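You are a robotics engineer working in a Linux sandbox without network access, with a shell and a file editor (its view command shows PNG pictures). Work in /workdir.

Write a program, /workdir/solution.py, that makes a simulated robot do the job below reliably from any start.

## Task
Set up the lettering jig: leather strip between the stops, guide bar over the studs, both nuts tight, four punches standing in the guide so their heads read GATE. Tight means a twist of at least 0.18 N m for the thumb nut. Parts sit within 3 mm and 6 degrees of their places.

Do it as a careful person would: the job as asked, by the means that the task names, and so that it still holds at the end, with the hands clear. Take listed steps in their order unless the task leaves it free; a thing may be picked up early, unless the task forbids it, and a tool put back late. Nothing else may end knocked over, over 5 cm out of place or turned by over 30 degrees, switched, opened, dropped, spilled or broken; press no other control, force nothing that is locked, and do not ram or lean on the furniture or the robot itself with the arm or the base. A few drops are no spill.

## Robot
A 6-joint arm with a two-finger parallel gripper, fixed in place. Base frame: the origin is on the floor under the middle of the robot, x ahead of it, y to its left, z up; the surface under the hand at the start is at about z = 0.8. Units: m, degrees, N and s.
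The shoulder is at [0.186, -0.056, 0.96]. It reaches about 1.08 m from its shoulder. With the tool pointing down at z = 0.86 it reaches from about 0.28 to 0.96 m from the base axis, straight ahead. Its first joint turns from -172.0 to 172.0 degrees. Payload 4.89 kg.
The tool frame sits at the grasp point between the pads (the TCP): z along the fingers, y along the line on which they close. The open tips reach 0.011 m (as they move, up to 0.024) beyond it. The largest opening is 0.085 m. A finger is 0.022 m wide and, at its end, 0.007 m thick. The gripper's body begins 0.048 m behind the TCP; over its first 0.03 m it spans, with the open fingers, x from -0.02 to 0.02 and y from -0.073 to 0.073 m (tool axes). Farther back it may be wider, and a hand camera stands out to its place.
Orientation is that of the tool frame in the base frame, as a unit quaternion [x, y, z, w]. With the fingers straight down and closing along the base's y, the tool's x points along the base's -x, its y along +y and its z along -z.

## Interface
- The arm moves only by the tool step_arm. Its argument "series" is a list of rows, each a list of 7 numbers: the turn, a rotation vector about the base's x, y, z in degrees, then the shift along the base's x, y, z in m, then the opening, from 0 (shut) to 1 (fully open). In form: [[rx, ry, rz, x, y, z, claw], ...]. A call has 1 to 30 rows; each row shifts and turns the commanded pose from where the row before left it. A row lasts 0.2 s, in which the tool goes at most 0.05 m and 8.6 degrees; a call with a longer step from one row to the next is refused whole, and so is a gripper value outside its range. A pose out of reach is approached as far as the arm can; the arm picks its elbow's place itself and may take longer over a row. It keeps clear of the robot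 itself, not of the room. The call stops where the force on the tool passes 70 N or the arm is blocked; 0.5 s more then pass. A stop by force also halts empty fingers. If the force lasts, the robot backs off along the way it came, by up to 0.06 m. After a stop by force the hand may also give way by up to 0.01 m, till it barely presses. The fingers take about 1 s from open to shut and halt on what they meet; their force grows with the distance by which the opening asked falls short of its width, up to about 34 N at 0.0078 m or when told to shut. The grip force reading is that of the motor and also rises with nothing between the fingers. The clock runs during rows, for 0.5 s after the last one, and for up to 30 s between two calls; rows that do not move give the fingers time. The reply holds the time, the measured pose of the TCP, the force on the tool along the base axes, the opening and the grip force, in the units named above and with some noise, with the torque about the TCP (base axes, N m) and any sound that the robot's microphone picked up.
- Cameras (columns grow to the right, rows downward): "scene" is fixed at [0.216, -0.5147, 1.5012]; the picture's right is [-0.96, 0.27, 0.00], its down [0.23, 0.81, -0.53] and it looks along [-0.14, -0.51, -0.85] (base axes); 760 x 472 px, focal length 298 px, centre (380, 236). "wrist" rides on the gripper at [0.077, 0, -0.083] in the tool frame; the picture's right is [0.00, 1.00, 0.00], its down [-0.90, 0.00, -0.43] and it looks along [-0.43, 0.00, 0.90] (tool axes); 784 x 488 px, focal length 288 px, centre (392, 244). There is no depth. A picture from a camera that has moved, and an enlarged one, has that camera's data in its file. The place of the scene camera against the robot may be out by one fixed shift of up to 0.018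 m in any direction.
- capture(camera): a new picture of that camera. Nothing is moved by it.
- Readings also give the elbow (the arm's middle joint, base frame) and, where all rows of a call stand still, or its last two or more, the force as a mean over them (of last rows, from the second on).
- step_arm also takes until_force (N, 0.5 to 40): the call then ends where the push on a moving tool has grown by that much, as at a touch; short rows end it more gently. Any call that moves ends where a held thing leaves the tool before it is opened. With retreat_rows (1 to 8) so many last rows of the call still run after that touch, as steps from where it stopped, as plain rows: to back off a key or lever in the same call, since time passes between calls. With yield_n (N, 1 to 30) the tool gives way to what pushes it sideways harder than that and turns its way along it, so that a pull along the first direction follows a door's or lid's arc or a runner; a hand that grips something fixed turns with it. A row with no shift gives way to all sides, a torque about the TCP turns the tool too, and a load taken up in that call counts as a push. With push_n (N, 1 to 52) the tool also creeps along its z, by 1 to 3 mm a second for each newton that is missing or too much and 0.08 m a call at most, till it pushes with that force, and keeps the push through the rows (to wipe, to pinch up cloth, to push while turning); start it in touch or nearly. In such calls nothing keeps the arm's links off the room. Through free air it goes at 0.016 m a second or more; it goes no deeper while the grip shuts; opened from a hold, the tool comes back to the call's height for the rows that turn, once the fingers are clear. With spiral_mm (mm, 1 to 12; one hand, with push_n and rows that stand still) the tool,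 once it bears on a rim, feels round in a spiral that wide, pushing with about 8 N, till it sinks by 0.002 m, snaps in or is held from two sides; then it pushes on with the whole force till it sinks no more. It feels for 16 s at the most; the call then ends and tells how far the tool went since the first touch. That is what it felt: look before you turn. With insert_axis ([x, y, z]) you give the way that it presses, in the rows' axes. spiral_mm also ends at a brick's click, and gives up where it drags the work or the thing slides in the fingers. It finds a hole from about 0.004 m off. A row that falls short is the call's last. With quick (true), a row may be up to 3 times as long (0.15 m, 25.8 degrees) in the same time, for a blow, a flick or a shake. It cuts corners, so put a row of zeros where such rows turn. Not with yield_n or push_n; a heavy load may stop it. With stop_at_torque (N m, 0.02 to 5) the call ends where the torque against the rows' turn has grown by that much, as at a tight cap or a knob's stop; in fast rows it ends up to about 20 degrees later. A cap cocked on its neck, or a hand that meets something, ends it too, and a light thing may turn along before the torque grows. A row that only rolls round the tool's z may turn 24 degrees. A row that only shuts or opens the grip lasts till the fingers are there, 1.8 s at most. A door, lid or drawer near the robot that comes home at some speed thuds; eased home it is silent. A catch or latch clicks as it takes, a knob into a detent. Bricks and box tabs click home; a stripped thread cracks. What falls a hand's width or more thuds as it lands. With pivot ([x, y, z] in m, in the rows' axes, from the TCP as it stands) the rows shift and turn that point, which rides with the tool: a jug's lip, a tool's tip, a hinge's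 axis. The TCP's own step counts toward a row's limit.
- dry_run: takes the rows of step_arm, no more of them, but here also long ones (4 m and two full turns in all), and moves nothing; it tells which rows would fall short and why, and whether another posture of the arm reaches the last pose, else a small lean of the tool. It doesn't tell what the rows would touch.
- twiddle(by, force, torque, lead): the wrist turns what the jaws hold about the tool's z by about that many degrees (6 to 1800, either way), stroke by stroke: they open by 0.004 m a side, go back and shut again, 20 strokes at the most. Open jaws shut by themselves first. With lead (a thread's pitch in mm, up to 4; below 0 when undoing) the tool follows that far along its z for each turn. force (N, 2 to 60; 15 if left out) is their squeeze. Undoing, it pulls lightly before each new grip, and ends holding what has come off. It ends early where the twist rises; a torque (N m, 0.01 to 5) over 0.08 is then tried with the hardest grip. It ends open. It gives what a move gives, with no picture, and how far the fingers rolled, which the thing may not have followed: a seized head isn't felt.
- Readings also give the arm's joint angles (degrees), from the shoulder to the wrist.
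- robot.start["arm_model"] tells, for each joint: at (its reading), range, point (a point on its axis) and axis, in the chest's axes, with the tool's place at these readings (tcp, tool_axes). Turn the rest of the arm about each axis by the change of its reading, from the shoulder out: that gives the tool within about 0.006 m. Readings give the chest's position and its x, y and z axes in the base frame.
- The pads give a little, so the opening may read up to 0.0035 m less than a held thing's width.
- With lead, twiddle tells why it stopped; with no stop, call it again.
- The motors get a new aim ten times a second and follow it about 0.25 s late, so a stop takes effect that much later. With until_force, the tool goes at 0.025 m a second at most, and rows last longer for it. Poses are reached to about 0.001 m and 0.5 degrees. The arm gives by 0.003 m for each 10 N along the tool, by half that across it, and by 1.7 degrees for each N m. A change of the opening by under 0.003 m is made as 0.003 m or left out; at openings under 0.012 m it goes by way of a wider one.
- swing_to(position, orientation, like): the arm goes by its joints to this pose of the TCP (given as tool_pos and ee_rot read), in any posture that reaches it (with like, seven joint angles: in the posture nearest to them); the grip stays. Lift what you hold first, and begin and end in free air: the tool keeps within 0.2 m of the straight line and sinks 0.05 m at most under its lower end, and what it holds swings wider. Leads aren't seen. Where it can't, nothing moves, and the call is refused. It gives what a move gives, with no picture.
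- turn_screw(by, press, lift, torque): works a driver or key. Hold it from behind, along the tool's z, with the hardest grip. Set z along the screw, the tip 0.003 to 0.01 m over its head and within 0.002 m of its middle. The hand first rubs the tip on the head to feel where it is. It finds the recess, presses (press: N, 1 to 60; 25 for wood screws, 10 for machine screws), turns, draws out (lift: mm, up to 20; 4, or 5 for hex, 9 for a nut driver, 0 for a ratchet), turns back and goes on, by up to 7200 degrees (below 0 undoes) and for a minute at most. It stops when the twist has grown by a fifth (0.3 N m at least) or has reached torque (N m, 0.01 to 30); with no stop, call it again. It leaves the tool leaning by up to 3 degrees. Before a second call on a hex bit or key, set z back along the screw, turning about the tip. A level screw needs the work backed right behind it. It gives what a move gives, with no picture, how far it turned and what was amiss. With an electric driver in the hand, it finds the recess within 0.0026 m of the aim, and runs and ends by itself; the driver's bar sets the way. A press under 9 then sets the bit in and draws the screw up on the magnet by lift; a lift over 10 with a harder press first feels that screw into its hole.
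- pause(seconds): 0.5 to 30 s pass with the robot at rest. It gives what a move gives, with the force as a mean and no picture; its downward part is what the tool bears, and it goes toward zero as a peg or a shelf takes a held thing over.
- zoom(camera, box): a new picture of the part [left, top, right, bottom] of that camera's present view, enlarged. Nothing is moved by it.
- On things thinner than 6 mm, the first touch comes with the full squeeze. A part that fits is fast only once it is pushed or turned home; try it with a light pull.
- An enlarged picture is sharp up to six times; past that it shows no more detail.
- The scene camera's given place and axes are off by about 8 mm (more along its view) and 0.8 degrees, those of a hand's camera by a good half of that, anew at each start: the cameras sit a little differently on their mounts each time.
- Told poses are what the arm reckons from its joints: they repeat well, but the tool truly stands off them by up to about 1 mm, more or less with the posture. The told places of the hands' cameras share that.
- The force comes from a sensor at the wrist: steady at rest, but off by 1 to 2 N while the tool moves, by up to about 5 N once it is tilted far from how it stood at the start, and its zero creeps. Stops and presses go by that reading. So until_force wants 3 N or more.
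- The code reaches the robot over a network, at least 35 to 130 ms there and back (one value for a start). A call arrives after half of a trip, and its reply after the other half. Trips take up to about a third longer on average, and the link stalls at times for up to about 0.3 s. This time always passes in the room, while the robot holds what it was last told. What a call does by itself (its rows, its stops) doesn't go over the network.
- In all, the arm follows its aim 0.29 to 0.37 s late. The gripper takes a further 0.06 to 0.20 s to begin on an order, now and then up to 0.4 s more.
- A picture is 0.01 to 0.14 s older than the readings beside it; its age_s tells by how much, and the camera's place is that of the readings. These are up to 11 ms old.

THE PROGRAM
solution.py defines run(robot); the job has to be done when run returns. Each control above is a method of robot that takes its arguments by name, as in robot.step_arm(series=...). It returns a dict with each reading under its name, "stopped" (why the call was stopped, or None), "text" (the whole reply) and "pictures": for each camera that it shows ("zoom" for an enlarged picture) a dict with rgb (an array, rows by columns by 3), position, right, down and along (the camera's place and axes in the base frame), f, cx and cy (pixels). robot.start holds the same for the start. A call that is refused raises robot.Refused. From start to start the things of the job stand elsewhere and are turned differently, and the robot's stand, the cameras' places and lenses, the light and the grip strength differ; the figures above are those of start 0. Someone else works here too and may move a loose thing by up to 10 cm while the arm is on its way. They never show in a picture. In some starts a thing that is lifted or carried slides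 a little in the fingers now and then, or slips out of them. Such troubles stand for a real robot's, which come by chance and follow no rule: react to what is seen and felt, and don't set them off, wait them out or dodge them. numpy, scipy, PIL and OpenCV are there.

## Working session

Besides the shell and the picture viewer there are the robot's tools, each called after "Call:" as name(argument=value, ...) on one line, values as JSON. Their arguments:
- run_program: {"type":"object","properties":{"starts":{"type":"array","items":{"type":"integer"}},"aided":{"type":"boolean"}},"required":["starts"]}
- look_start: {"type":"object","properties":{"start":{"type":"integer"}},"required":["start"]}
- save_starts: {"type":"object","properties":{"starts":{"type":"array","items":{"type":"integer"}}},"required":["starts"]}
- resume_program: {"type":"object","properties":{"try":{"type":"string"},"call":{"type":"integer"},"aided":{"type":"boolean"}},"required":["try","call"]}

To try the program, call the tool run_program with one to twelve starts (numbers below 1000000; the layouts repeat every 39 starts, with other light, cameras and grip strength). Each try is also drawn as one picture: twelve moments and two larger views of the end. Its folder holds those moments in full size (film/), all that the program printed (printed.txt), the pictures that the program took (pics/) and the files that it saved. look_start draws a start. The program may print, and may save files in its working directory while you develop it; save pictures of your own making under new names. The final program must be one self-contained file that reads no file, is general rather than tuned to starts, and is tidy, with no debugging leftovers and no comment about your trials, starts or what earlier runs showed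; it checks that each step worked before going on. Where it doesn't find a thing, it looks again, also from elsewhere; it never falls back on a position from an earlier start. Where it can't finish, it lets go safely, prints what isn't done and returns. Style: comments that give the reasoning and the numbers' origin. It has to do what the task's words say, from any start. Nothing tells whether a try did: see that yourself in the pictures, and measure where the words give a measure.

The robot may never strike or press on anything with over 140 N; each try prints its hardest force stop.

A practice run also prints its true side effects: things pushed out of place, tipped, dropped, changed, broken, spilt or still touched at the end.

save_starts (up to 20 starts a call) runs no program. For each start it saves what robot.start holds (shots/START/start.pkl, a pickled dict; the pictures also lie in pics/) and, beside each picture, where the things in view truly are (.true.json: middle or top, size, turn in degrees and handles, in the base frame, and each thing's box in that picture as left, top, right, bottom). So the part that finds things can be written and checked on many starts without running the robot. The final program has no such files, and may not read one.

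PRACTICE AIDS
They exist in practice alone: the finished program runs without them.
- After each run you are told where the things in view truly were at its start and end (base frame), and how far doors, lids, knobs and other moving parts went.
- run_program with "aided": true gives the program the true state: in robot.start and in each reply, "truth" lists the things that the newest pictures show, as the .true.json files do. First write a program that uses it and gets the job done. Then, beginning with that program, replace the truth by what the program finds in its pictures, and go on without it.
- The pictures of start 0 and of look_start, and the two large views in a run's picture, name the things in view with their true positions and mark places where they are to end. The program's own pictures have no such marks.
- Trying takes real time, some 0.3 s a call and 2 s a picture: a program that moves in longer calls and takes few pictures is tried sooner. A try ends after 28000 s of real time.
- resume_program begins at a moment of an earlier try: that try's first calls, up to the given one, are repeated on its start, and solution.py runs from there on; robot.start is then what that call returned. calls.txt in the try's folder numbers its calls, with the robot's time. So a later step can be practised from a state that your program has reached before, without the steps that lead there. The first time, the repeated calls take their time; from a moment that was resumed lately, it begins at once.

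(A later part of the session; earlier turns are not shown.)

View /workdir/v/a.png

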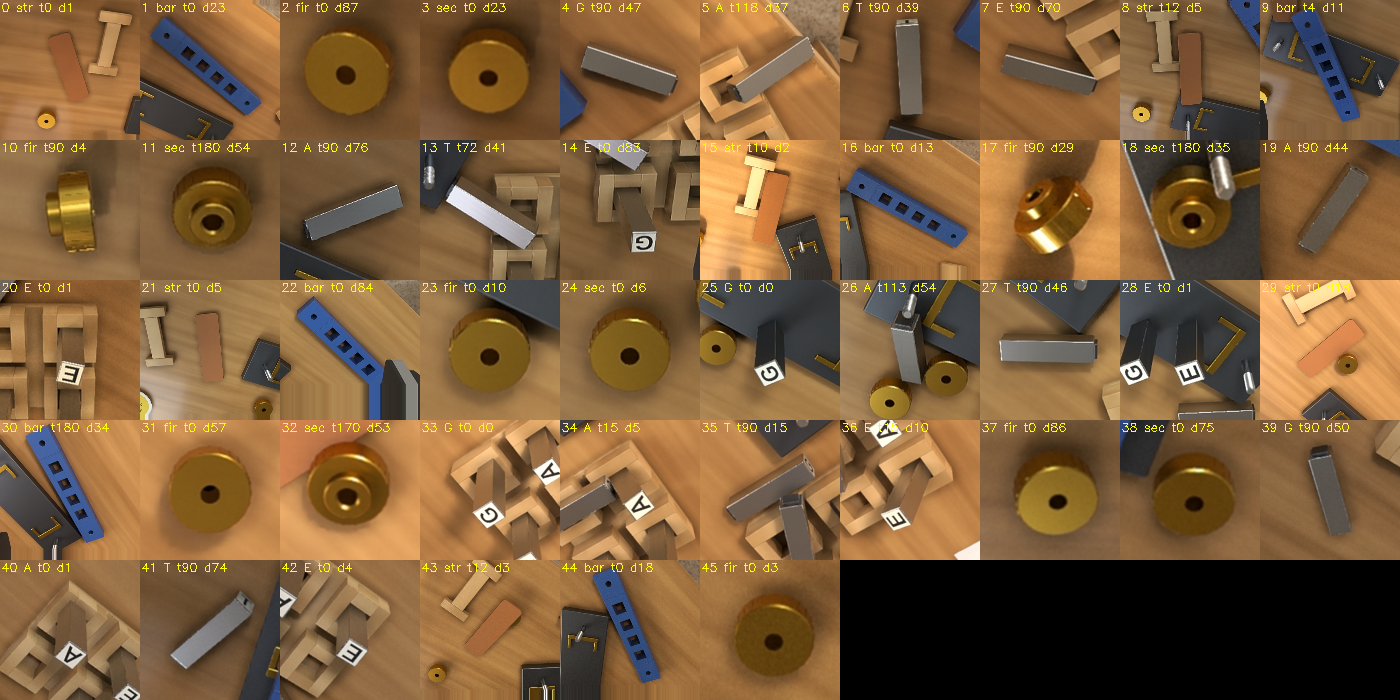

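```bash
cd /workdir && wc -l src/*.py && cat build.sh && cat src/a_base.py src/b_parts.py
```

```text
  213 src/a_base.py
  330 src/b_parts.py
  199 src/c_find.py
  176 src/d_hand.py
  235 src/e_bench.py
  165 src/f_handle.py
  226 src/g_job.py
   70 src/z_dev.py
 1614 total
#!/bin/sh
cd /workdir; if [ "$1" = final ]; then cat src/[a-y]_*.py > solution.py; else cat src/[a-z]_*.py "$@" > solution.py; fi; python3 -m py_compile solution.py && wc -l solution.py
"""Sets up the lettering jig: strip, guide bar, two thumb nuts, punches reading GATE.

Lengths are in metres, angles in degrees, poses are 4 x 4 matrices.
"""
import copy
import itertools
import re
from collections import namedtuple

import cv2
import numpy as np
from scipy.spatial.transform import Rotation

MM = 1e-3
DESK = 0.8                      # height of the desk, from the task's description


# ---------------------------------------------------------------- geometry

def pose(position=(0, 0, 0), rotation=None):
    T = np.eye(4)
    T[:3, 3] = position
    if rotation is not None:
        T[:3, :3] = rotation
    return T


def turn(rx=0.0, ry=0.0, rz=0.0):
    return pose(rotation=Rotation.from_rotvec([rx, ry, rz], degrees=True).as_matrix())


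def shift(x=0.0, y=0.0, z=0.0):
    return pose((x, y, z))


def flat(position, yaw):
    return pose(position) @ turn(rz=yaw)


def downward(position, yaw):
    """Tool pose with the fingers straight down and the camera's side towards yaw."""
    return flat(position, yaw) @ turn(rx=180)


def nudge(v):
    """Pose from a rotation vector (degrees) and a shift (mm)."""
    return pose(np.asarray(v[3:]) * MM) @ turn(*v[:3])


def inv(T):
    return np.linalg.inv(T)


def carry(T, points):
    return np.asarray(points) @ T[:3, :3].T + T[:3, 3]


def unit(v):
    return v / np.linalg.norm(v, axis=-1, keepdims=True)


def wrap(angle, period=360.0):
    return (angle + period / 2) % period - period / 2


def bearing(v):
    return float(np.degrees(np.arctan2(v[1], v[0])))


def heading(yaw):
    return np.array([np.cos(np.radians(yaw)), np.sin(np.radians(yaw)), 0.0])


def about(pivot, rotation):
    """The motion that turns things about this point."""
    return pose(pivot) @ rotation @ pose(-np.asarray(pivot))


def yaw_of(T):
    return bearing(T[:3, 0])


def tilt_of(T):
    return float(np.degrees(np.arccos(np.clip(T[2, 2], -1, 1))))


def aligned(T, yaw, period):
    """The same pose of a symmetric part, told with its x as near to `yaw` as can be."""
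    off = yaw - yaw_of(T)
    return T @ turn(rz=period * round(off / period) if period else off)


def turn_between(A, B):
    """Rotation vector, about the base axes, that takes pose A to pose B."""
    return Rotation.from_matrix(B[:3, :3] @ A[:3, :3].T).as_rotvec(degrees=True)


def apart(A, B):
    """Distance between two poses, seen from above."""
    return float(np.linalg.norm(A[:2, 3] - B[:2, 3]))


Box = namedtuple("Box", "pose lo hi")


def box(lo, hi, at=np.eye(4)):
    """Box from two opposite corners in mm."""
    return Box(at, np.minimum(lo, hi) * MM, np.maximum(lo, hi) * MM)


def placed(T, boxes):
    return [Box(T @ b.pose, b.lo, b.hi) for b in boxes]


def corners(boxes, margin=0.0):
    return np.vstack([carry(b.pose, list(itertools.product(*zip(b.lo - margin, b.hi + margin))))
                      for b in boxes])


def filled(boxes, step=0.004):
    """Points all through the boxes."""
    grids = [np.meshgrid(*(np.linspace(lo, hi, int((hi - lo) / step) + 2)
                           for lo, hi in zip(b.lo, b.hi))) for b in boxes]
    return np.vstack([carry(b.pose, np.reshape(g, (3, -1)).T) for b, g in zip(boxes, grids)])


def clearance(points, boxes):
    """Least distance from the points to the boxes; negative inside one."""
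    least = 1.0
    for b in boxes:
        local = carry(inv(b.pose), points)
        out = np.maximum(b.lo - local, local - b.hi)
        gaps = np.linalg.norm(np.maximum(out, 0), axis=1) + np.minimum(out.max(1), 0)
        least = min(least, gaps.min())
    return least


def hidden(eye, points, boxes):
    """Which points lie behind (or inside) any of the boxes, seen from the eye."""
    out = np.zeros(len(points), bool)
    for b in boxes:
        to_box = inv(b.pose)
        start = carry(to_box, eye)
        ray = carry(to_box, points) - start
        ray[np.abs(ray) < 1e-9] = 1e-9
        # Shrunk a little, so that a box does not hide its own edges.
        t0, t1 = (b.lo + 0.3 * MM - start) / ray, (b.hi - 0.3 * MM - start) / ray
        enter, leave = np.minimum(t0, t1).max(1), np.maximum(t0, t1).min(1)
        out |= (enter < leave) & (enter < 1) & (leave > 0)
    return out


# ---------------------------------------------------------------- pictures

class View:
    """A picture with its camera. `mount` corrects the camera's told place."""

    def __init__(self, picture, mount=np.eye(4), blockers=()):
        axes = np.column_stack([picture["right"], picture["down"], picture["along"]])
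        self.told = pose(picture["position"], Rotation.from_matrix(axes).as_matrix())
        self.camera = self.told @ mount
        self.f = float(picture["f"])
        # cx and cy count from the picture's corner, array indices from a pixel's middle.
        self.centre = np.array([picture["cx"], picture["cy"]]) - 0.5
        self.rgb = np.asarray(picture["rgb"], np.float32)
        self.smooth = cv2.GaussianBlur(self.rgb, (0, 0), 0.8)
        self.size = np.array(self.rgb.shape[1::-1])
        self.blockers = list(blockers)

    @property
    def eye(self):
        return self.camera[:3, 3]

    def behind(self, boxes):
        """The same view, knowing that these boxes hide things too."""
        view = copy.copy(self)
        view.blockers = self.blockers + list(boxes)
        return view

    def project(self, points):
        q = (np.asarray(points) - self.eye) @ self.camera[:3, :3]
        return q[..., :2] / np.maximum(q[..., 2:], 1e-6) * self.f + self.centre

    def onto(self, pixels, z):
        """Where the rays through these pixels meet the level z."""
        q = (np.asarray(pixels, float) - self.centre) / self.f
        ray = np.concatenate([q, np.ones_like(q[..., :1])], -1) @ self.camera[:3, :3].T
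        return self.eye + ray * (z - self.eye[2]) / np.minimum(ray[..., 2:], -1e-6)

    def inside(self, pixels, margin=2):
        return ((pixels >= margin) & (pixels < self.size - margin)).all(-1)

    def sees(self, points):
        return self.inside(self.project(points)) & ~hidden(self.eye, points, self.blockers)

    def sample(self, pixels):
        grid = np.clip(pixels, -9, 9999).astype(np.float32).reshape(len(pixels), -1, 2)
        colours = cv2.remap(self.smooth, grid, None, cv2.INTER_LINEAR,
                            borderMode=cv2.BORDER_REPLICATE)
        return colours.reshape(*pixels.shape[:-1], 3)

    def colours(self, points):
        """Colours at those of the points that are in sight."""
        points = points[self.sees(points)]
        return self.sample(self.project(points)) if len(points) else np.zeros((0, 3))

    def pixel_size(self, point):
        return float(np.linalg.norm(point - self.eye)) / self.f


def blueness(rgb):
    """Over 0.25 on the guide bar's paint, around 0 on grey and negative on wood."""
    return (rgb[..., 2] - np.maximum(rgb[..., 0], rgb[..., 1])) / (rgb[..., 2] + 20)


# ---------------------------------------------------------------- the parts
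# Sizes in mm, measured in enlarged pictures from several sides. A part's frame sits
# in the middle of its underside, x along its length (a punch: along the letter's line).

PLATE = (95, 32, 15)            # half length, half width, top; it stands on 3 mm feet
STOP_TOP = 18.2                 # the brass stops leave a pocket of 108 x 34
STUD_X, STUD_TOP = 74, 53
STRIP = (52.5, 15.5, 4)
BAR = (90, 15, 18)
SOCKETS, SOCKET = (-39, -13, 13, 39), 7.5   # middles and half width of the square holes
NUT_R, NUT_HUB, NUT_TOP = 14, 5, 16         # a knurled wheel on a narrower hub
PUNCH = (7, 7, 60)
RACK_FLOOR = 5                  # the punches stand this high in their rack
BAR_SEAT = PLATE[2] + STRIP[2]  # the bar clamps the strip


def line(a, b, step=3.0):
    """Points and directions (rows of six) along an edge, short of its corners."""
    a, b = np.array(a, float), np.array(b, float)
    n = max(int(np.linalg.norm(b - a) / step), 1)
    along = 0.04 + 0.92 * (np.arange(n)[:, None] + 0.5) / n
    return np.hstack([a + (b - a) * along, np.tile(unit(b - a), (n, 1))])


def arc(centre, radius, n, first=0.0, span=360.0):
    a = np.radians(first + span * (np.arange(n) + 0.5) / n)
    out = np.column_stack([np.cos(a), np.sin(a), 0 * a])
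    return np.hstack([np.array(centre) + radius * out, np.cross([0, 0, 1], out)])


def rectangle(x0, x1, y0, y1, z, step=3.0):
    corners = [(x0, y0, z), (x1, y0, z), (x1, y1, z), (x0, y1, z)]
    return np.vstack([line(corners[k], corners[(k + 1) % 4], step) for k in range(4)])


def facing(outline, eye):
    """Where the wall under a counter-clockwise outline is turned to the eye."""
    return (np.cross(outline[:, 3:], [0, 0, 1]) * (eye - outline[:, :3])).sum(1) > 0


def lowered(outline, z):
    outline = outline.copy()
    outline[:, 2] = z
    return outline


def block_edges(half_x, half_y, top, eye, step, inner=True, foot=0.0, rounding=0.0):
    """A block's outline as the eye sees it and, with `inner`, the edges within that."""
    lo, hi = np.array([-half_x, -half_y, foot], float), np.array([half_x, half_y, top], float)
    found = []
    for axis in range(3):
        across = [k for k in range(3) if k != axis]
        for signs in itertools.product((-1, 1), repeat=2):
            out = np.zeros(3)
            out[across] = signs
            a = np.where(out > 0, hi, lo)
            faces = sum((eye[k] - a[k]) * out[k] > 0 for k in across)
            if faces == 1 or (faces == 2 and inner):
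                edge = line(a, np.where(np.arange(3) == axis, hi, a), step)
                if faces == 1:      # a rounded edge shows a little inside the sharp one
                    side = unit(np.cross(edge[:, :3] - eye, edge[:, 3:]))
                    edge[:, :3] += rounding * (side * np.sign(side @ out)[:, None] - out)
                found.append(edge)
    return np.vstack(found)


def flanks(x, radius, z0, z1, eye, step=2.0):
    """The two sides of an upright cylinder at (x, 0), as the eye sees them."""
    centre = np.array([x, 0.0, 0.0])
    out = unit((eye - centre) * [1, 1, 0])
    back = min(radius / np.linalg.norm((eye - centre)[:2]), 1.0)
    side = np.cross([0, 0, 1], out) * np.sqrt(1 - back ** 2)
    feet = [centre + radius * (back * out + s * side) for s in (1, -1)]
    return np.vstack([line(p + [0, 0, z0], p + [0, 0, z1], step) for p in feet])


def stop_outlines():
    """Top edges of the two U-shaped stops: an end bar and two short side bars each."""
    parts = []
    for s in (1, -1):
        parts.append(rectangle(*sorted((54 * s, 59 * s)), -20.5, 20.5, STOP_TOP, 2.0))
        for t in (1, -1):
            side = rectangle(*sorted((38 * s, 54 * s)), *sorted((17 * t, 20.5 * t)), STOP_TOP, 2.0)
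            parts.append(side[np.abs(side[:, 0]) < 53.9])
    edges = np.vstack(parts)
    joint = (np.abs(np.abs(edges[:, 0]) - 54) < 0.1) & (np.abs(edges[:, 1]) > 16.5)
    return edges[~joint]


def strip_outline(corner=6.0):
    x, y, z = STRIP[0] - corner, STRIP[1] - corner, STRIP[2]
    parts = [line((-x, -STRIP[1], z), (x, -STRIP[1], z), 2.0),
             line((STRIP[0], -y, z), (STRIP[0], y, z), 1.0),
             line((x, STRIP[1], z), (-x, STRIP[1], z), 2.0),
             line((-STRIP[0], y, z), (-STRIP[0], -y, z), 1.0)]
    for k, (sx, sy) in enumerate(((1, 1), (-1, 1), (-1, -1), (1, -1))):
        parts.append(arc((sx * x, sy * y, z), corner, 5, 90 * k, 90))
    return np.vstack(parts)


STOPS = stop_outlines()
STRIP_TOP = strip_outline()
BAR_HOLES = np.vstack(
    [rectangle(x - SOCKET, x + SOCKET, -SOCKET, SOCKET, BAR[2], 2.0) for x in SOCKETS]
    + [arc((x, 0, BAR[2]), 3.8, 20) for x in (-STUD_X, STUD_X)])
NUT_BORE = arc((0, 0, NUT_TOP), 3.3, 32)
NUT_RIM = arc((0, 0, NUT_TOP - 0.4), NUT_R - 0.2, 64)
LABEL = rectangle(-6.4, 6.4, -6.4, 6.4, PUNCH[2], 1.0)     # white, on the punch's head


def jig_edges(eye):
    # Brass mirrors the dark plate, so only the stops' far edges are sure to show.
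    return np.vstack(
        [block_edges(*PLATE, eye, 3.0, inner=False, foot=3, rounding=1.0),
         STOPS[~facing(STOPS, eye)]]
        + [flanks(x, 3.0, PLATE[2] + 3, STUD_TOP - 2, eye) for x in (-STUD_X, STUD_X)])


def strip_edges(eye):
    near = facing(STRIP_TOP, eye)
    return np.vstack([STRIP_TOP[~near], lowered(STRIP_TOP[near], 0)])


def bar_edges(eye):
    return np.vstack([block_edges(*BAR, eye, 3.0), BAR_HOLES])


def nut_edges(eye):
    near = facing(NUT_RIM, eye)
    return np.vstack([NUT_BORE, NUT_RIM[~near], lowered(NUT_RIM[near], NUT_HUB),
                      flanks(0, NUT_R, NUT_HUB, NUT_TOP, eye)])


def label_edges(eye):
    return LABEL


def punch_edges(eye):
    return block_edges(*PUNCH, eye, 1.2, rounding=0.3)


# ---------------------------------------------------------------- fitting edges

Fit = namedtuple("Fit", "pose support seen")
ON_DESK = (0, 0, 5, 10, 10, 0)      # freedom of a pose: degrees about, mm along x, y, z
LOOSE = (3, 3, 5, 10, 10, 5)


def contrast(step):
    """A change of hue counts more than one of brightness: shadows and grain have little."""
    return np.linalg.norm(step + 1.5 * (step - step.mean(-1, keepdims=True)), axis=-1)


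def in_picture(view, T, edges):
    """Pixel, direction and normal of a model's edge points at pose T."""
    pixel = view.project(carry(T, edges[:, :3] * MM))
    along = unit(view.project(carry(T, (edges[:, :3] + 0.1 * edges[:, 3:]) * MM)) - pixel + 1e-12)
    return pixel, along, along[:, ::-1] * [-1, 1]


def trace(view, T, model, reach):
    """Looks for the model's edges within `reach` mm of where pose T puts them.

    Gives the model's points that are in sight, the edge found for each (a pixel and a
    normal) and whether there was one.
    """
    edges = model(carry(inv(T), view.eye) / MM)
    edges = edges[view.sees(carry(T, edges[:, :3] * MM))]
    local = edges[:, :3] * MM
    if not len(local):
        return local, np.zeros((0, 2)), np.zeros((0, 2)), np.zeros(0, bool)
    pixel, along, normal = in_picture(view, T, edges)
    span = max(reach * MM / view.pixel_size(carry(T, local.mean(0))), 1.5)
    offsets = np.arange(-np.ceil(span) - 1, np.ceil(span) + 1.1, 0.5)
    across = pixel[:, None] + normal[:, None] * offsets[None, :, None]
    profile = np.mean([view.sample(across + k * along[:, None]) for k in (-2, 0, 2)], 0)
    slope = contrast(profile[:, 2:] - profile[:, :-2])
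    before, here, after = slope[:, :-2], slope[:, 1:-1], slope[:, 2:]
    offsets = offsets[2:-2]
    merit = np.sqrt(here) * np.exp(-0.5 * (offsets / span) ** 2)
    merit *= (here >= before) & (here > after) & (here > 4.0)
    best = np.arange(len(local)), merit.argmax(1)
    bend = np.minimum(before[best] - 2 * here[best] + after[best], -1e-6)
    offset = offsets[best[1]] + np.clip(0.25 * (before[best] - after[best]) / bend, -0.3, 0.3)
    return local, pixel + normal * offset[:, None], normal, merit[best] > 0


def solve(residuals, start, freedom, scale):
    """Robust least squares; `freedom` is how far each value may stray from zero."""
    x, freedom = np.array(start, float), np.array(freedom, float)
    free = np.flatnonzero(freedom)
    for _ in range(4):
        r = residuals(x) / scale
        slopes = np.column_stack(
            [(residuals(x + 0.01 * (np.arange(len(x)) == k)) / scale - r) / 0.01 for k in free])
        # Neighbouring points of an edge err alike: ten count as one against `freedom`.
        weighted = slopes.T * (0.1 / (1 + r ** 2))
        prior = 1 / freedom[free] ** 2
        x[free] -= np.linalg.solve(weighted @ slopes + np.diag(prior),
                                   weighted @ r + prior * x[free])
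    return x


def misfit(view, T, traced):
    """Distances (mm) between the model's points at pose T and the edges found for them."""
    local, pixel, normal, found = traced
    if not found.any():
        return np.zeros(0)
    world = carry(T, local[found])
    depth = np.linalg.norm(world - view.eye, axis=1)
    return ((view.project(world) - pixel[found]) * normal[found]).sum(1) * depth / view.f / MM


def support(views, model, T):
    """How clearly (0 to 1) the model's edges show at pose T, and how many points are in sight.

    Edges along the part and across it count half each: wood grain runs only one way.
    """
    marks, lengthwise = [], []
    for view in views:
        edges = model(carry(inv(T), view.eye) / MM)
        edges = edges[view.sees(carry(T, edges[:, :3] * MM))]
        if not len(edges):
            continue
        pixel, along, normal = in_picture(view, T, edges)
        near = max(0.5 * MM / view.pixel_size(T[:3, 3]), 1.0)
        spots = pixel[:, None] + normal[:, None] * np.linspace(-near, near, 5)[None, :, None]
        over, on = (contrast(view.sample(spots + d[:, None]) - view.sample(spots - d[:, None])) ** 2
                    for d in (1.5 * normal, 1.5 * along))
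        # A step of 12 grey levels counts half.
        marks += list(((over - on) / (over + on + 12.0 ** 2)).max(1))
        lengthwise += list(np.abs(edges[:, 3]) > 0.7)
    marks, lengthwise = np.array(marks), np.array(lengthwise, bool)
    halves = [marks[half].mean() for half in (lengthwise, ~lengthwise) if half.any()]
    return float(np.mean(halves)) if halves else 0.0, len(marks)


def refine(views, model, guess, freedom=ON_DESK, reaches=(3, 2, 1.2, 0.7, 0.5)):
    """Moves the guessed pose until the model's edges lie on those in the views.

    Gives that pose with its support.
    """
    x = np.zeros(6)
    for reach in reaches:
        traces = [trace(v, guess @ nudge(x), model, reach) for v in views]
        if sum(t[3].sum() for t in traces) < 8:
            return Fit(guess, 0.0, 0)
        x = solve(lambda x: np.hstack([misfit(v, guess @ nudge(x), t)
                                       for v, t in zip(views, traces)]),
                  x, freedom, reach / 3)
    T = guess @ nudge(x)
    return Fit(T, *support(views, model, T))


def edge_field(view, centre, z, half, cell):
    """The picture laid flat on the level z, as edge strength times doubled direction."""
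    steps = np.arange(-int(half / cell), int(half / cell) + 1) * cell
    x, y = np.meshgrid(centre[0] + steps, centre[1] + steps)
    pixels = view.project(np.dstack([x, y, np.full_like(x, z)]))
    shrink = cell / view.pixel_size(np.array([centre[0], centre[1], z]))
    source = cv2.GaussianBlur(view.rgb, (0, 0), max(0.5 * shrink, 0.5))
    plan = cv2.remap(source, np.clip(pixels, -9, 9999).astype(np.float32), None,
                     cv2.INTER_LINEAR, borderMode=cv2.BORDER_REPLICATE)
    plan = plan + 1.5 * (plan - plan.mean(2, keepdims=True))
    gx, gy = (cv2.Sobel(plan, cv2.CV_32F, *d, scale=1 / 8) for d in ((1, 0), (0, 1)))
    xx, yy, xy = (gx * gx).sum(2), (gy * gy).sum(2), (gx * gy).sum(2)
    # Steps of more than about 8 grey levels a cell all count alike.
    field = np.dstack([xx - yy, 2 * xy]) / (xx + yy + 8.0 ** 2)[..., None]
    return (field * view.inside(pixels)[..., None]).astype(np.float32), steps


def candidates(view, outline, base, centre, radius, yaws, cell, count=1):
    """The best places within `radius` of `centre` for a level outline, as (score, pose).

    `base` is the height of the part's underside. Turns are tried one by one, shifts all
    at once by correlation with the picture's edge directions.
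    """
    extent = np.linalg.norm(outline[:, :2], axis=1).max() * MM
    rim = int(extent / cell) + 2
    field, steps = edge_field(view, centre, base + outline[:, 2].mean() * MM,
                              radius + (rim + 1) * cell, cell)
    steps = steps[rim:-rim]
    best = np.full((len(steps), len(steps)), -1.0, np.float32)
    best_yaw = np.zeros_like(best)
    for yaw in yaws:
        cells = np.rint(carry(turn(rz=yaw), outline[:, :3]) * MM / cell).astype(int) + rim
        doubled = 2 * (np.arctan2(outline[:, 4], outline[:, 3]) + np.radians(yaw + 90))
        pattern = np.zeros((2 * rim + 1, 2 * rim + 1, 2), np.float32)
        np.add.at(pattern, (cells[:, 1], cells[:, 0]),
                  np.column_stack([np.cos(doubled), np.sin(doubled)]) / len(outline))
        score = cv2.matchTemplate(field, pattern, cv2.TM_CCORR)
        best_yaw[score > best] = yaw
        best = np.maximum(best, score)
    found = []
    for _ in range(count):
        row, column = np.unravel_index(best.argmax(), best.shape)
        at = (centre[0] + steps[column], centre[1] + steps[row], base)
        found.append((float(best[row, column]), flat(at, best_yaw[row, column])))
        cv2.circle(best, (int(column), int(row)), int(min(extent, 0.02) / cell), -1.0, -1)
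    return found


def fit_mount(views, model, singles):
    """The camera's error on its mount, from views of one standing part from all sides.

    `singles` holds the part's pose as each view alone has it. Gives the error, the part's
    pose and the median misfit (mm).
    """
    x, guess = np.zeros(12), flat((*singles[0][:2, 3], DESK), yaw_of(singles[0]))

    def apply(x):
        for view in views:
            view.camera = view.told @ nudge(x[:6])
        return guess @ nudge(x[6:])

    def residuals(x):
        T = apply(x)
        return np.hstack([misfit(v, T, t) for v, t in zip(views, traces)])

    traces = [trace(view, single, model, 0.7) for view, single in zip(views, singles)]
    freedom = (1.5, 1.5, 1.5, 8, 8, 8) + ON_DESK
    for scale in (5, 1, 0.3):
        x = solve(residuals, x, freedom, scale)
    for reach in (1.0, 0.7):
        T = apply(x)
        traces = [trace(v, T, model, reach) for v in views]
        x = solve(residuals, x, freedom, reach / 3)
    return nudge(x[:6]), apply(x), float(np.median(np.abs(residuals(x))))
```

```bash
cd /workdir && cat src/c_find.py src/d_hand.py
```

```text
# ---------------------------------------------------------------- recognising parts

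def is_grey(colours):
    rgb = np.median(colours, 0)
    return np.ptp(rgb) < 0.25 * rgb.max() + 5


def is_blue(colours):
    return blueness(np.median(colours, 0)) > 0.1


def is_leather(colours):
    """Plain tan: unlike the red fob's, its green stands well over its blue."""
    red, green, blue = np.median(colours, 0)
    plain = np.median(np.abs(np.diff(np.log(colours[:, 1] + 5)))) < 0.06
    return plain and blue < 0.75 * red and 0 <= red - green < 3.2 * (green - blue)


def is_metal(colours):
    """Brass and steel mirror the room, so they may be anything but blue."""
    return blueness(np.median(colours, 0)) < 0.08


def is_white(colours):
    rgb = np.median(colours, 0)
    return np.ptp(rgb) < 0.35 * rgb.max() and rgb.max() > 60


class Shape:
    """A part in one way of lying.

    outline: its level top edges; edges: all edges that an eye sees; boxes: its bulk;
    face, hue: where to read its colour, and the test for that; period: the turn after
    which it looks the same (0: round); levels: likely heights of its underside over the
    desk (mm); sway: how far it may be expected to tilt about its x and y (degrees).
    """

    def __init__(self, outline, edges, boxes, face, hue, period, levels, sway):
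        self.outline, self.edges, self.boxes = outline, edges, boxes
        self.face, self.hue = face[:, :3] * MM, hue
        self.period, self.levels = period, DESK + np.array(levels) * MM
        self.freedom = (*sway, 5, 10, 10, 8)
        self.top = np.array([0, 0, outline[:, 2].mean() * MM])
        self.radius = np.linalg.norm(outline[:, :2], axis=1).max() * MM

    def coloured(self, view, T):
        colours = view.colours(carry(T, self.face))
        return len(colours) > 0.2 * len(self.face) and self.hue(colours)

    def yaws(self, cell, around=None):
        """Turns to try, so close that no edge moves by more than about a cell."""
        if not self.period:
            return [0.0 if around is None else around]
        step = min(np.degrees(1.3 * cell / self.radius), 6.0)
        if around is None:
            return np.arange(0, self.period, step)
        return around + step * np.arange(-int(9 / step), int(9 / step) + 1)


def block(half_x, half_y, top, foot=0):
    return box((-half_x, -half_y, foot), (half_x, half_y, top))


JIG = Shape(np.vstack([rectangle(-PLATE[0], PLATE[0], -PLATE[1], PLATE[1], PLATE[2]), STOPS]),
            jig_edges,
            [block(*PLATE)] + [box((x - 3, -3, 0), (x + 3, 3, STUD_TOP)) for x in (-STUD_X, STUD_X)],
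            rectangle(-85, 85, -27, 27, PLATE[2]), is_grey, 180, [0], (0, 0))
FLAT_STRIP = Shape(STRIP_TOP, strip_edges, [block(*STRIP)],
                   rectangle(-42, 42, -8, 8, STRIP[2]), is_leather, 180, [10, 0, 18], (1, 5))
UPRIGHT_BAR = Shape(np.vstack([rectangle(-BAR[0], BAR[0], -BAR[1], BAR[1], BAR[2]), BAR_HOLES]),
                    bar_edges, [block(*BAR)],
                    rectangle(-85, 85, -11, 11, BAR[2]), is_blue, 180, [0, 10, 19, 35], (5, 5))
UPRIGHT_NUT = Shape(np.vstack([NUT_BORE, NUT_RIM]), nut_edges,
                    [block(NUT_R, NUT_R * 0.42, NUT_TOP)._replace(pose=turn(rz=a))
                     for a in (0, 45, 90, 135)],
                    arc((0, 0, NUT_TOP), 9, 12), is_metal, 0, [0], (2, 2))
STANDING_PUNCH = Shape(LABEL, label_edges, [block(*PUNCH)],
                       rectangle(-5.7, 5.7, -5.7, 5.7, PUNCH[2], 2), is_white, 90,
                       [RACK_FLOOR], (0, 0))

WORD = "GATE"
NUTS = ("first nut", "second nut")
# The ways in which each part may be found, the one that it is used in first.
SHAPES = {"jig": [JIG], "strip": [FLAT_STRIP], "bar": [UPRIGHT_BAR],
          **{name: [UPRIGHT_NUT] for name in NUTS},
          **{letter: [STANDING_PUNCH] for letter in WORD}}

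Seen = namedtuple("Seen", "shape pose")


def bulk(seen):
    return placed(seen.pose, seen.shape.boxes)


def top_of(seen):
    return carry(seen.pose, seen.shape.top)


def guesses(view, shape, point, radius, cell, levels, yaw=None, count=1):
    """Places near the line of sight to `point` where outline and colour suit the shape."""
    found = []
    for level in levels:
        centre = view.onto(view.project(point), level + shape.top[2])
        found += candidates(view, shape.outline, level, centre, radius,
                            shape.yaws(cell, yaw), cell, count)
    kept = []
    for score, T in sorted(found, key=lambda guess: -guess[0]):
        # Of the same thing, guessed at several levels, the best guess is enough.
        pixel = view.project(carry(T, shape.top))
        again = any(np.linalg.norm(view.project(carry(K, shape.top)) - pixel)
                    * view.pixel_size(T[:3, 3]) < 0.5 * shape.radius for _, K in kept)
        if not again and shape.coloured(view, T):
            kept.append((score, T))
    return kept


def crossing(eyes, points):
    """The point nearest to the lines from the eyes through the points."""
    across = [np.eye(3) - np.outer(d, d) for d in unit(np.array(points) - eyes)]
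    return np.linalg.solve(sum(across), sum(a @ eye for a, eye in zip(across, eyes)))


def measure(views, near, radius=0.02):
    """A part's pose from one or two views, given roughly where it is; None if it is not there."""
    shape, yaw = near.shape, yaw_of(near.pose)
    found = [guesses(view, shape, top_of(near), radius, min(shape.radius / 16, 0.001),
                     [near.pose[2, 3]], yaw) for view in views]
    starts = [near.pose]
    if all(found):
        tops = [carry(f[0][1], shape.top) for f in found]
        top = crossing([v.eye for v in views], tops) if len(views) > 1 else tops[0]
        starts.append(flat(top - shape.top,
                           np.mean([wrap(yaw_of(f[0][1]) - yaw) for f in found]) + yaw))
    freedom = shape.freedom
    if len(views) == 1:         # only a long part's size tells its distance
        freedom = ON_DESK if shape.radius < 0.04 else (*freedom[:5], 5)
    fit = max((refine(views, shape.edges, start, freedom) for start in starts),
              key=lambda fit: fit.support)
    # Parts that are there reach 0.85 to 1; wood grain and print stay under 0.7.
    there = (fit.support > 0.72 and fit.pose[2, 3] > DESK - 0.012
             and any(shape.coloured(view, fit.pose) for view in views))
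    return Seen(shape, fit.pose) if there else None


def blue_spots(view):
    """Middles of the blue patches that have about the guide bar's size, the bluest first."""
    blue = blueness(view.smooth)
    mask = cv2.morphologyEx((blue > 0.2).astype(np.uint8), cv2.MORPH_CLOSE, np.ones((3, 3)))
    count, labels = cv2.connectedComponents(mask)
    spots = []
    for k in range(1, count):
        points = view.onto(np.argwhere(labels == k)[:, ::-1], DESK + 0.012)
        centre, sides, _ = cv2.minAreaRect(points[:, :2].astype(np.float32))
        # Seen at a slant, its 18 mm of height add to its width.
        if 0.12 < max(sides) < 0.23 and 0.02 < min(sides) < 0.08 and 0.3 < np.hypot(*centre) < 1.1:
            spots.append((-np.median(blue[labels == k]), *centre))
    return [np.array([x, y, DESK]) for _, x, y in sorted(spots)]


# ---------------------------------------------------------------- reading letters

# Middle lines of the letters' strokes, mm from the label's middle.
STROKES = {
    "G": [[(3.5, 2.9), (1.8, 4.1), (-0.5, 4.2), (-2.7, 3.1), (-3.9, 1), (-3.9, -1), (-2.7, -3.1),
           (-0.5, -4.2), (1.8, -4.1), (3.7, -3.2), (3.7, -0.7), (0.9, -0.7)]],
    "A": [[(-3.9, -4.4), (0, 4.4), (3.9, -4.4)], [(-2.6, -2), (2.6, -2)]],
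    "T": [[(-3.6, 4.2), (3.6, 4.2)], [(0, 4.2), (0, -4.4)]],
    "E": [[(3.3, 4.2), (-2.7, 4.2), (-2.7, -4.2), (3.3, -4.2)], [(-2.7, 0.2), (3.0, 0.2)]],
}
LABEL_STEPS = np.linspace(-5.75, 5.75, 47)      # four to the millimetre


def standardised(image):
    image = cv2.GaussianBlur(image.astype(np.float32), (0, 0), 1.5)
    return (image - image.mean()) / (image.std() + 1e-6)


def glyph(letter):
    image = np.full((len(LABEL_STEPS),) * 2, 255, np.uint8)
    for stroke in STROKES[letter]:
        points = np.rint((np.array(stroke) - LABEL_STEPS[0]) * 4).astype(np.int32)
        cv2.polylines(image, [points], False, 0, 6)
    return standardised(image)


def read_letter(view, T):
    """The letter on the head of a punch at pose T (None if there is none), and that pose
    turned so that its x runs along the letter's line."""
    x, y = np.meshgrid(LABEL_STEPS, LABEL_STEPS)
    label = np.dstack([x, y, np.full_like(x, PUNCH[2])]) * MM
    scores = []
    for spin in (0, 90, 180, 270):
        image = standardised(view.sample(view.project(carry(T @ turn(rz=spin), label))).mean(2))
        scores += [((image * glyph(letter)).mean(), letter, spin) for letter in WORD]
    score, letter, spin = max(scores)
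    # The right letter correlates by 0.8 and more, a wrong one by under 0.6.
    return (letter if score > 0.65 else None), T @ turn(rz=spin)


# ---------------------------------------------------------------- the hand

MAX_OPENING = 0.085
# The arm's build, from robot.start["arm_model"]: where its first axis meets the shoulder's
# level, how far the wrist stands to the side of that, upper arm plus forearm, the link
# between the two first wrist joints, and the way from there to the TCP.
SHOULDER = np.array([0.06, 0.0, 0.96])
SIDEWAYS, ARM, WRIST_LINK, TOOL = 0.134, 0.817, 0.1, 0.242
SPARE_REACH = 0.008             # keeps the elbow bent by some 16 degrees


class Trouble(Exception):
    """A step did not work; the message says what was seen or felt."""


Posture = namedtuple("Posture", "first last spare")


def posture(T):
    """The first and the last joint's angle at tool pose T, and the reach to spare.

    The last joint reads 0 with the camera towards the robot; its range ends at 175.
    """
    wrist = carry(T, [0, 0, -TOOL]) - SHOULDER
    first = bearing(wrist) - np.degrees(np.arcsin(min(SIDEWAYS / np.hypot(*wrist[:2]), 1)))
    side = heading(first + 90)
    link = unit(np.cross(T[:3, 2], side))
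    last = np.degrees(np.arctan2(link @ T[:3, 1], -link @ T[:3, 0]))
    return Posture(first, last, ARM - np.linalg.norm(wrist - SIDEWAYS * side - WRIST_LINK * link))


def yaw_for(point, last=0.0):
    """The yaw of the downward tool over this point at which the last joint reads `last`."""
    return posture(downward(point, 0)).first + 180 - last


def reachable(T, pivot):
    """Pose T, leant outwards about the pivot as far as the arm needs to reach it."""
    side = heading(bearing(pivot - SHOULDER) + 90)
    for lean in range(0, 40, 2):
        leant = about(pivot, turn(*(-lean * side))) @ T
        if posture(leant).spare > SPARE_REACH:
            break
    return leant


def tip_reach(opening):
    """How far the fingertips stand beyond the TCP: they swing on 57 mm links."""
    return np.sqrt(0.0571 ** 2 - (opening / 2 - 0.0049) ** 2) - 0.0321


def finger_boxes(opening):
    """The fingers and their links in the tool frame, a little generously."""
    w, tip = opening / 2 / MM, tip_reach(opening) / MM
    boxes = []
    for s in (1, -1):
        boxes += [box((-12, s * (w - 0.6), tip + 0.6), (12, s * (w + 8.5), tip - 39)),
                  box((-15, s * (w + 4), tip - 16), (15, s * (w + 15), tip - 45)),
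                  box((-20, s * (w + 1), tip - 35), (20, s * (w + 30), tip - 70))]
    return boxes


def hand_boxes(opening):
    """The same with the gripper's body and the camera's housing."""
    return finger_boxes(opening) + [box((-38, -65, -48), (38, 65, -100)),
                                    box((52, -25, -68), (104, 25, -120))]


class Hand:
    """The arm, its gripper and its camera."""

    def __init__(self, robot):
        self.robot = robot
        self.note(robot.start)
        self.aim = self.pose                # the commanded pose
        self.grip = 1.0                     # the commanded opening, 0 to 1
        self.mount = np.eye(4)              # the camera's error on its mount
        self.wide = View(robot.start["pictures"]["wrist"])
        self.camera = inv(self.pose) @ self.wide.told

    def note(self, reply):
        self.pose = pose(reply["tool_pos"], Rotation.from_quat(reply["ee_rot"]).as_matrix())
        self.opening = reply["grip_width"]
        self.stopped = reply["stopped"] or ""

    def step(self, rows, **options):
        self.note(self.robot.step_arm(series=[[*map(float, r), self.grip] for r in rows],
                                      **options))
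        if self.stopped or "push_n" in options:
            self.aim = self.pose
        if "held thing left" in self.stopped:
            raise Trouble("it slipped out of the fingers")

    def way_to(self, goal, stride):
        """Poses along the straight way, turning the way that the wrist's range allows."""
        start, end = posture(self.aim), posture(goal)
        spin = wrap(end.first - start.first) - (end.last - start.last)
        lean = turn_between(self.aim, turn(rz=-spin) @ goal)
        way = goal[:3, 3] - self.aim[:3, 3]
        # A row may turn by 8.6 degrees.
        n = int(np.ceil(max(np.linalg.norm(way) / stride,
                            (abs(spin) + np.linalg.norm(lean)) / 8.4, 0.5)))
        return [pose(way * k / n) @ about(self.aim[:3, 3], turn(rz=spin * k / n)
                                          @ turn(*(lean * k / n))) @ self.aim
                for k in range(1, n + 1)]

    def follow(self, way, **options):
        """Goes through the poses, one a row; gives whether it got there without a stop."""
        rows = [[*turn_between(a, b), *(b - a)[:3, 3]] for a, b in zip([self.aim] + way, way)]
        for k in range(0, len(rows), 30):
            self.step(rows[k:k + 30], **options)
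            if self.stopped:
                return False
        self.aim = way[-1]
        return True

    def fly(self, way):
        """A way through free air; the still row at its end lets the arm catch up."""
        if not self.follow(way + way[-1:]):
            raise Trouble(f"the arm was stopped ({self.stopped})")

    def move(self, goal, stride=0.035):
        self.fly(self.way_to(goal, stride))

    def feel(self, goal, force=4.0, stride=0.005):
        """A slow move that ends at a touch; gives whether there was one."""
        return not self.follow(self.way_to(goal, stride), until_force=force)

    def settle(self, goal, within=0.5):
        """The joints stick and slip by up to a millimetre, differently at each move: so the
        rest of the way is asked for again until the tool stands `within` so many mm."""
        for _ in range(4):
            if apart(self.pose, goal) < within * MM and abs(turn_between(self.pose, goal)[2]) < 0.4:
                return
            self.aim = self.pose
            self.move(goal)

    def set_opening(self, opening):
        grip = float(np.clip(opening / MAX_OPENING, 0, 1))
        if grip != self.grip:
            self.grip = grip
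            self.step([np.zeros(6)])

    def twiddle(self, by, torque, pitch):
        """Turns a nut; gives the twist that stopped it (0 if none did) and the degrees rolled."""
        reply = self.robot.twiddle(by=float(by), force=15, torque=torque, lead=pitch)
        self.note(reply)
        self.aim, self.grip = self.pose, min(self.opening / MAX_OPENING, 1.0)
        if "hold nothing" in self.stopped:
            raise Trouble("there is no nut between the fingers")
        short = re.search(r"at about ([\d.]+) N m", self.stopped)
        twist = float(short[1]) if short else torque * ("twist" in self.stopped)
        return twist, abs(reply["fingers rolled"])

    def viewpoint(self, target, yaw, distance):
        """Tool pose from which the camera, on the side towards yaw, looks at the target."""
        in_tool = carry(self.camera, [0, 0, distance])
        return reachable(downward(target, yaw) @ pose(-in_tool), target)

    def look(self, points=None):
        """A wrist picture, enlarged as far as it still shows these points."""
        if points is None:
            picture = self.robot.capture(camera="wrist")["pictures"]["wrist"]
        else:
            self.wide.camera = self.pose @ self.camera @ self.mount
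            size = self.wide.size
            pixels = np.clip(self.wide.project(points), 0, size)
            # Enlarging more than six times shows no more detail.
            share = np.clip((np.ptp(pixels, axis=0) / size).max(), 1 / 6, 0.99)
            corner = np.clip((pixels.min(0) + pixels.max(0) - share * size) / 2,
                             0, (1 - share) * size)
            frame = [float(v) for v in (*corner, *(corner + share * size))]
            picture = self.robot.zoom(camera="wrist", box=frame)["pictures"]["zoom"]
        return View(picture, self.mount, placed(self.pose, finger_boxes(self.opening)))
```

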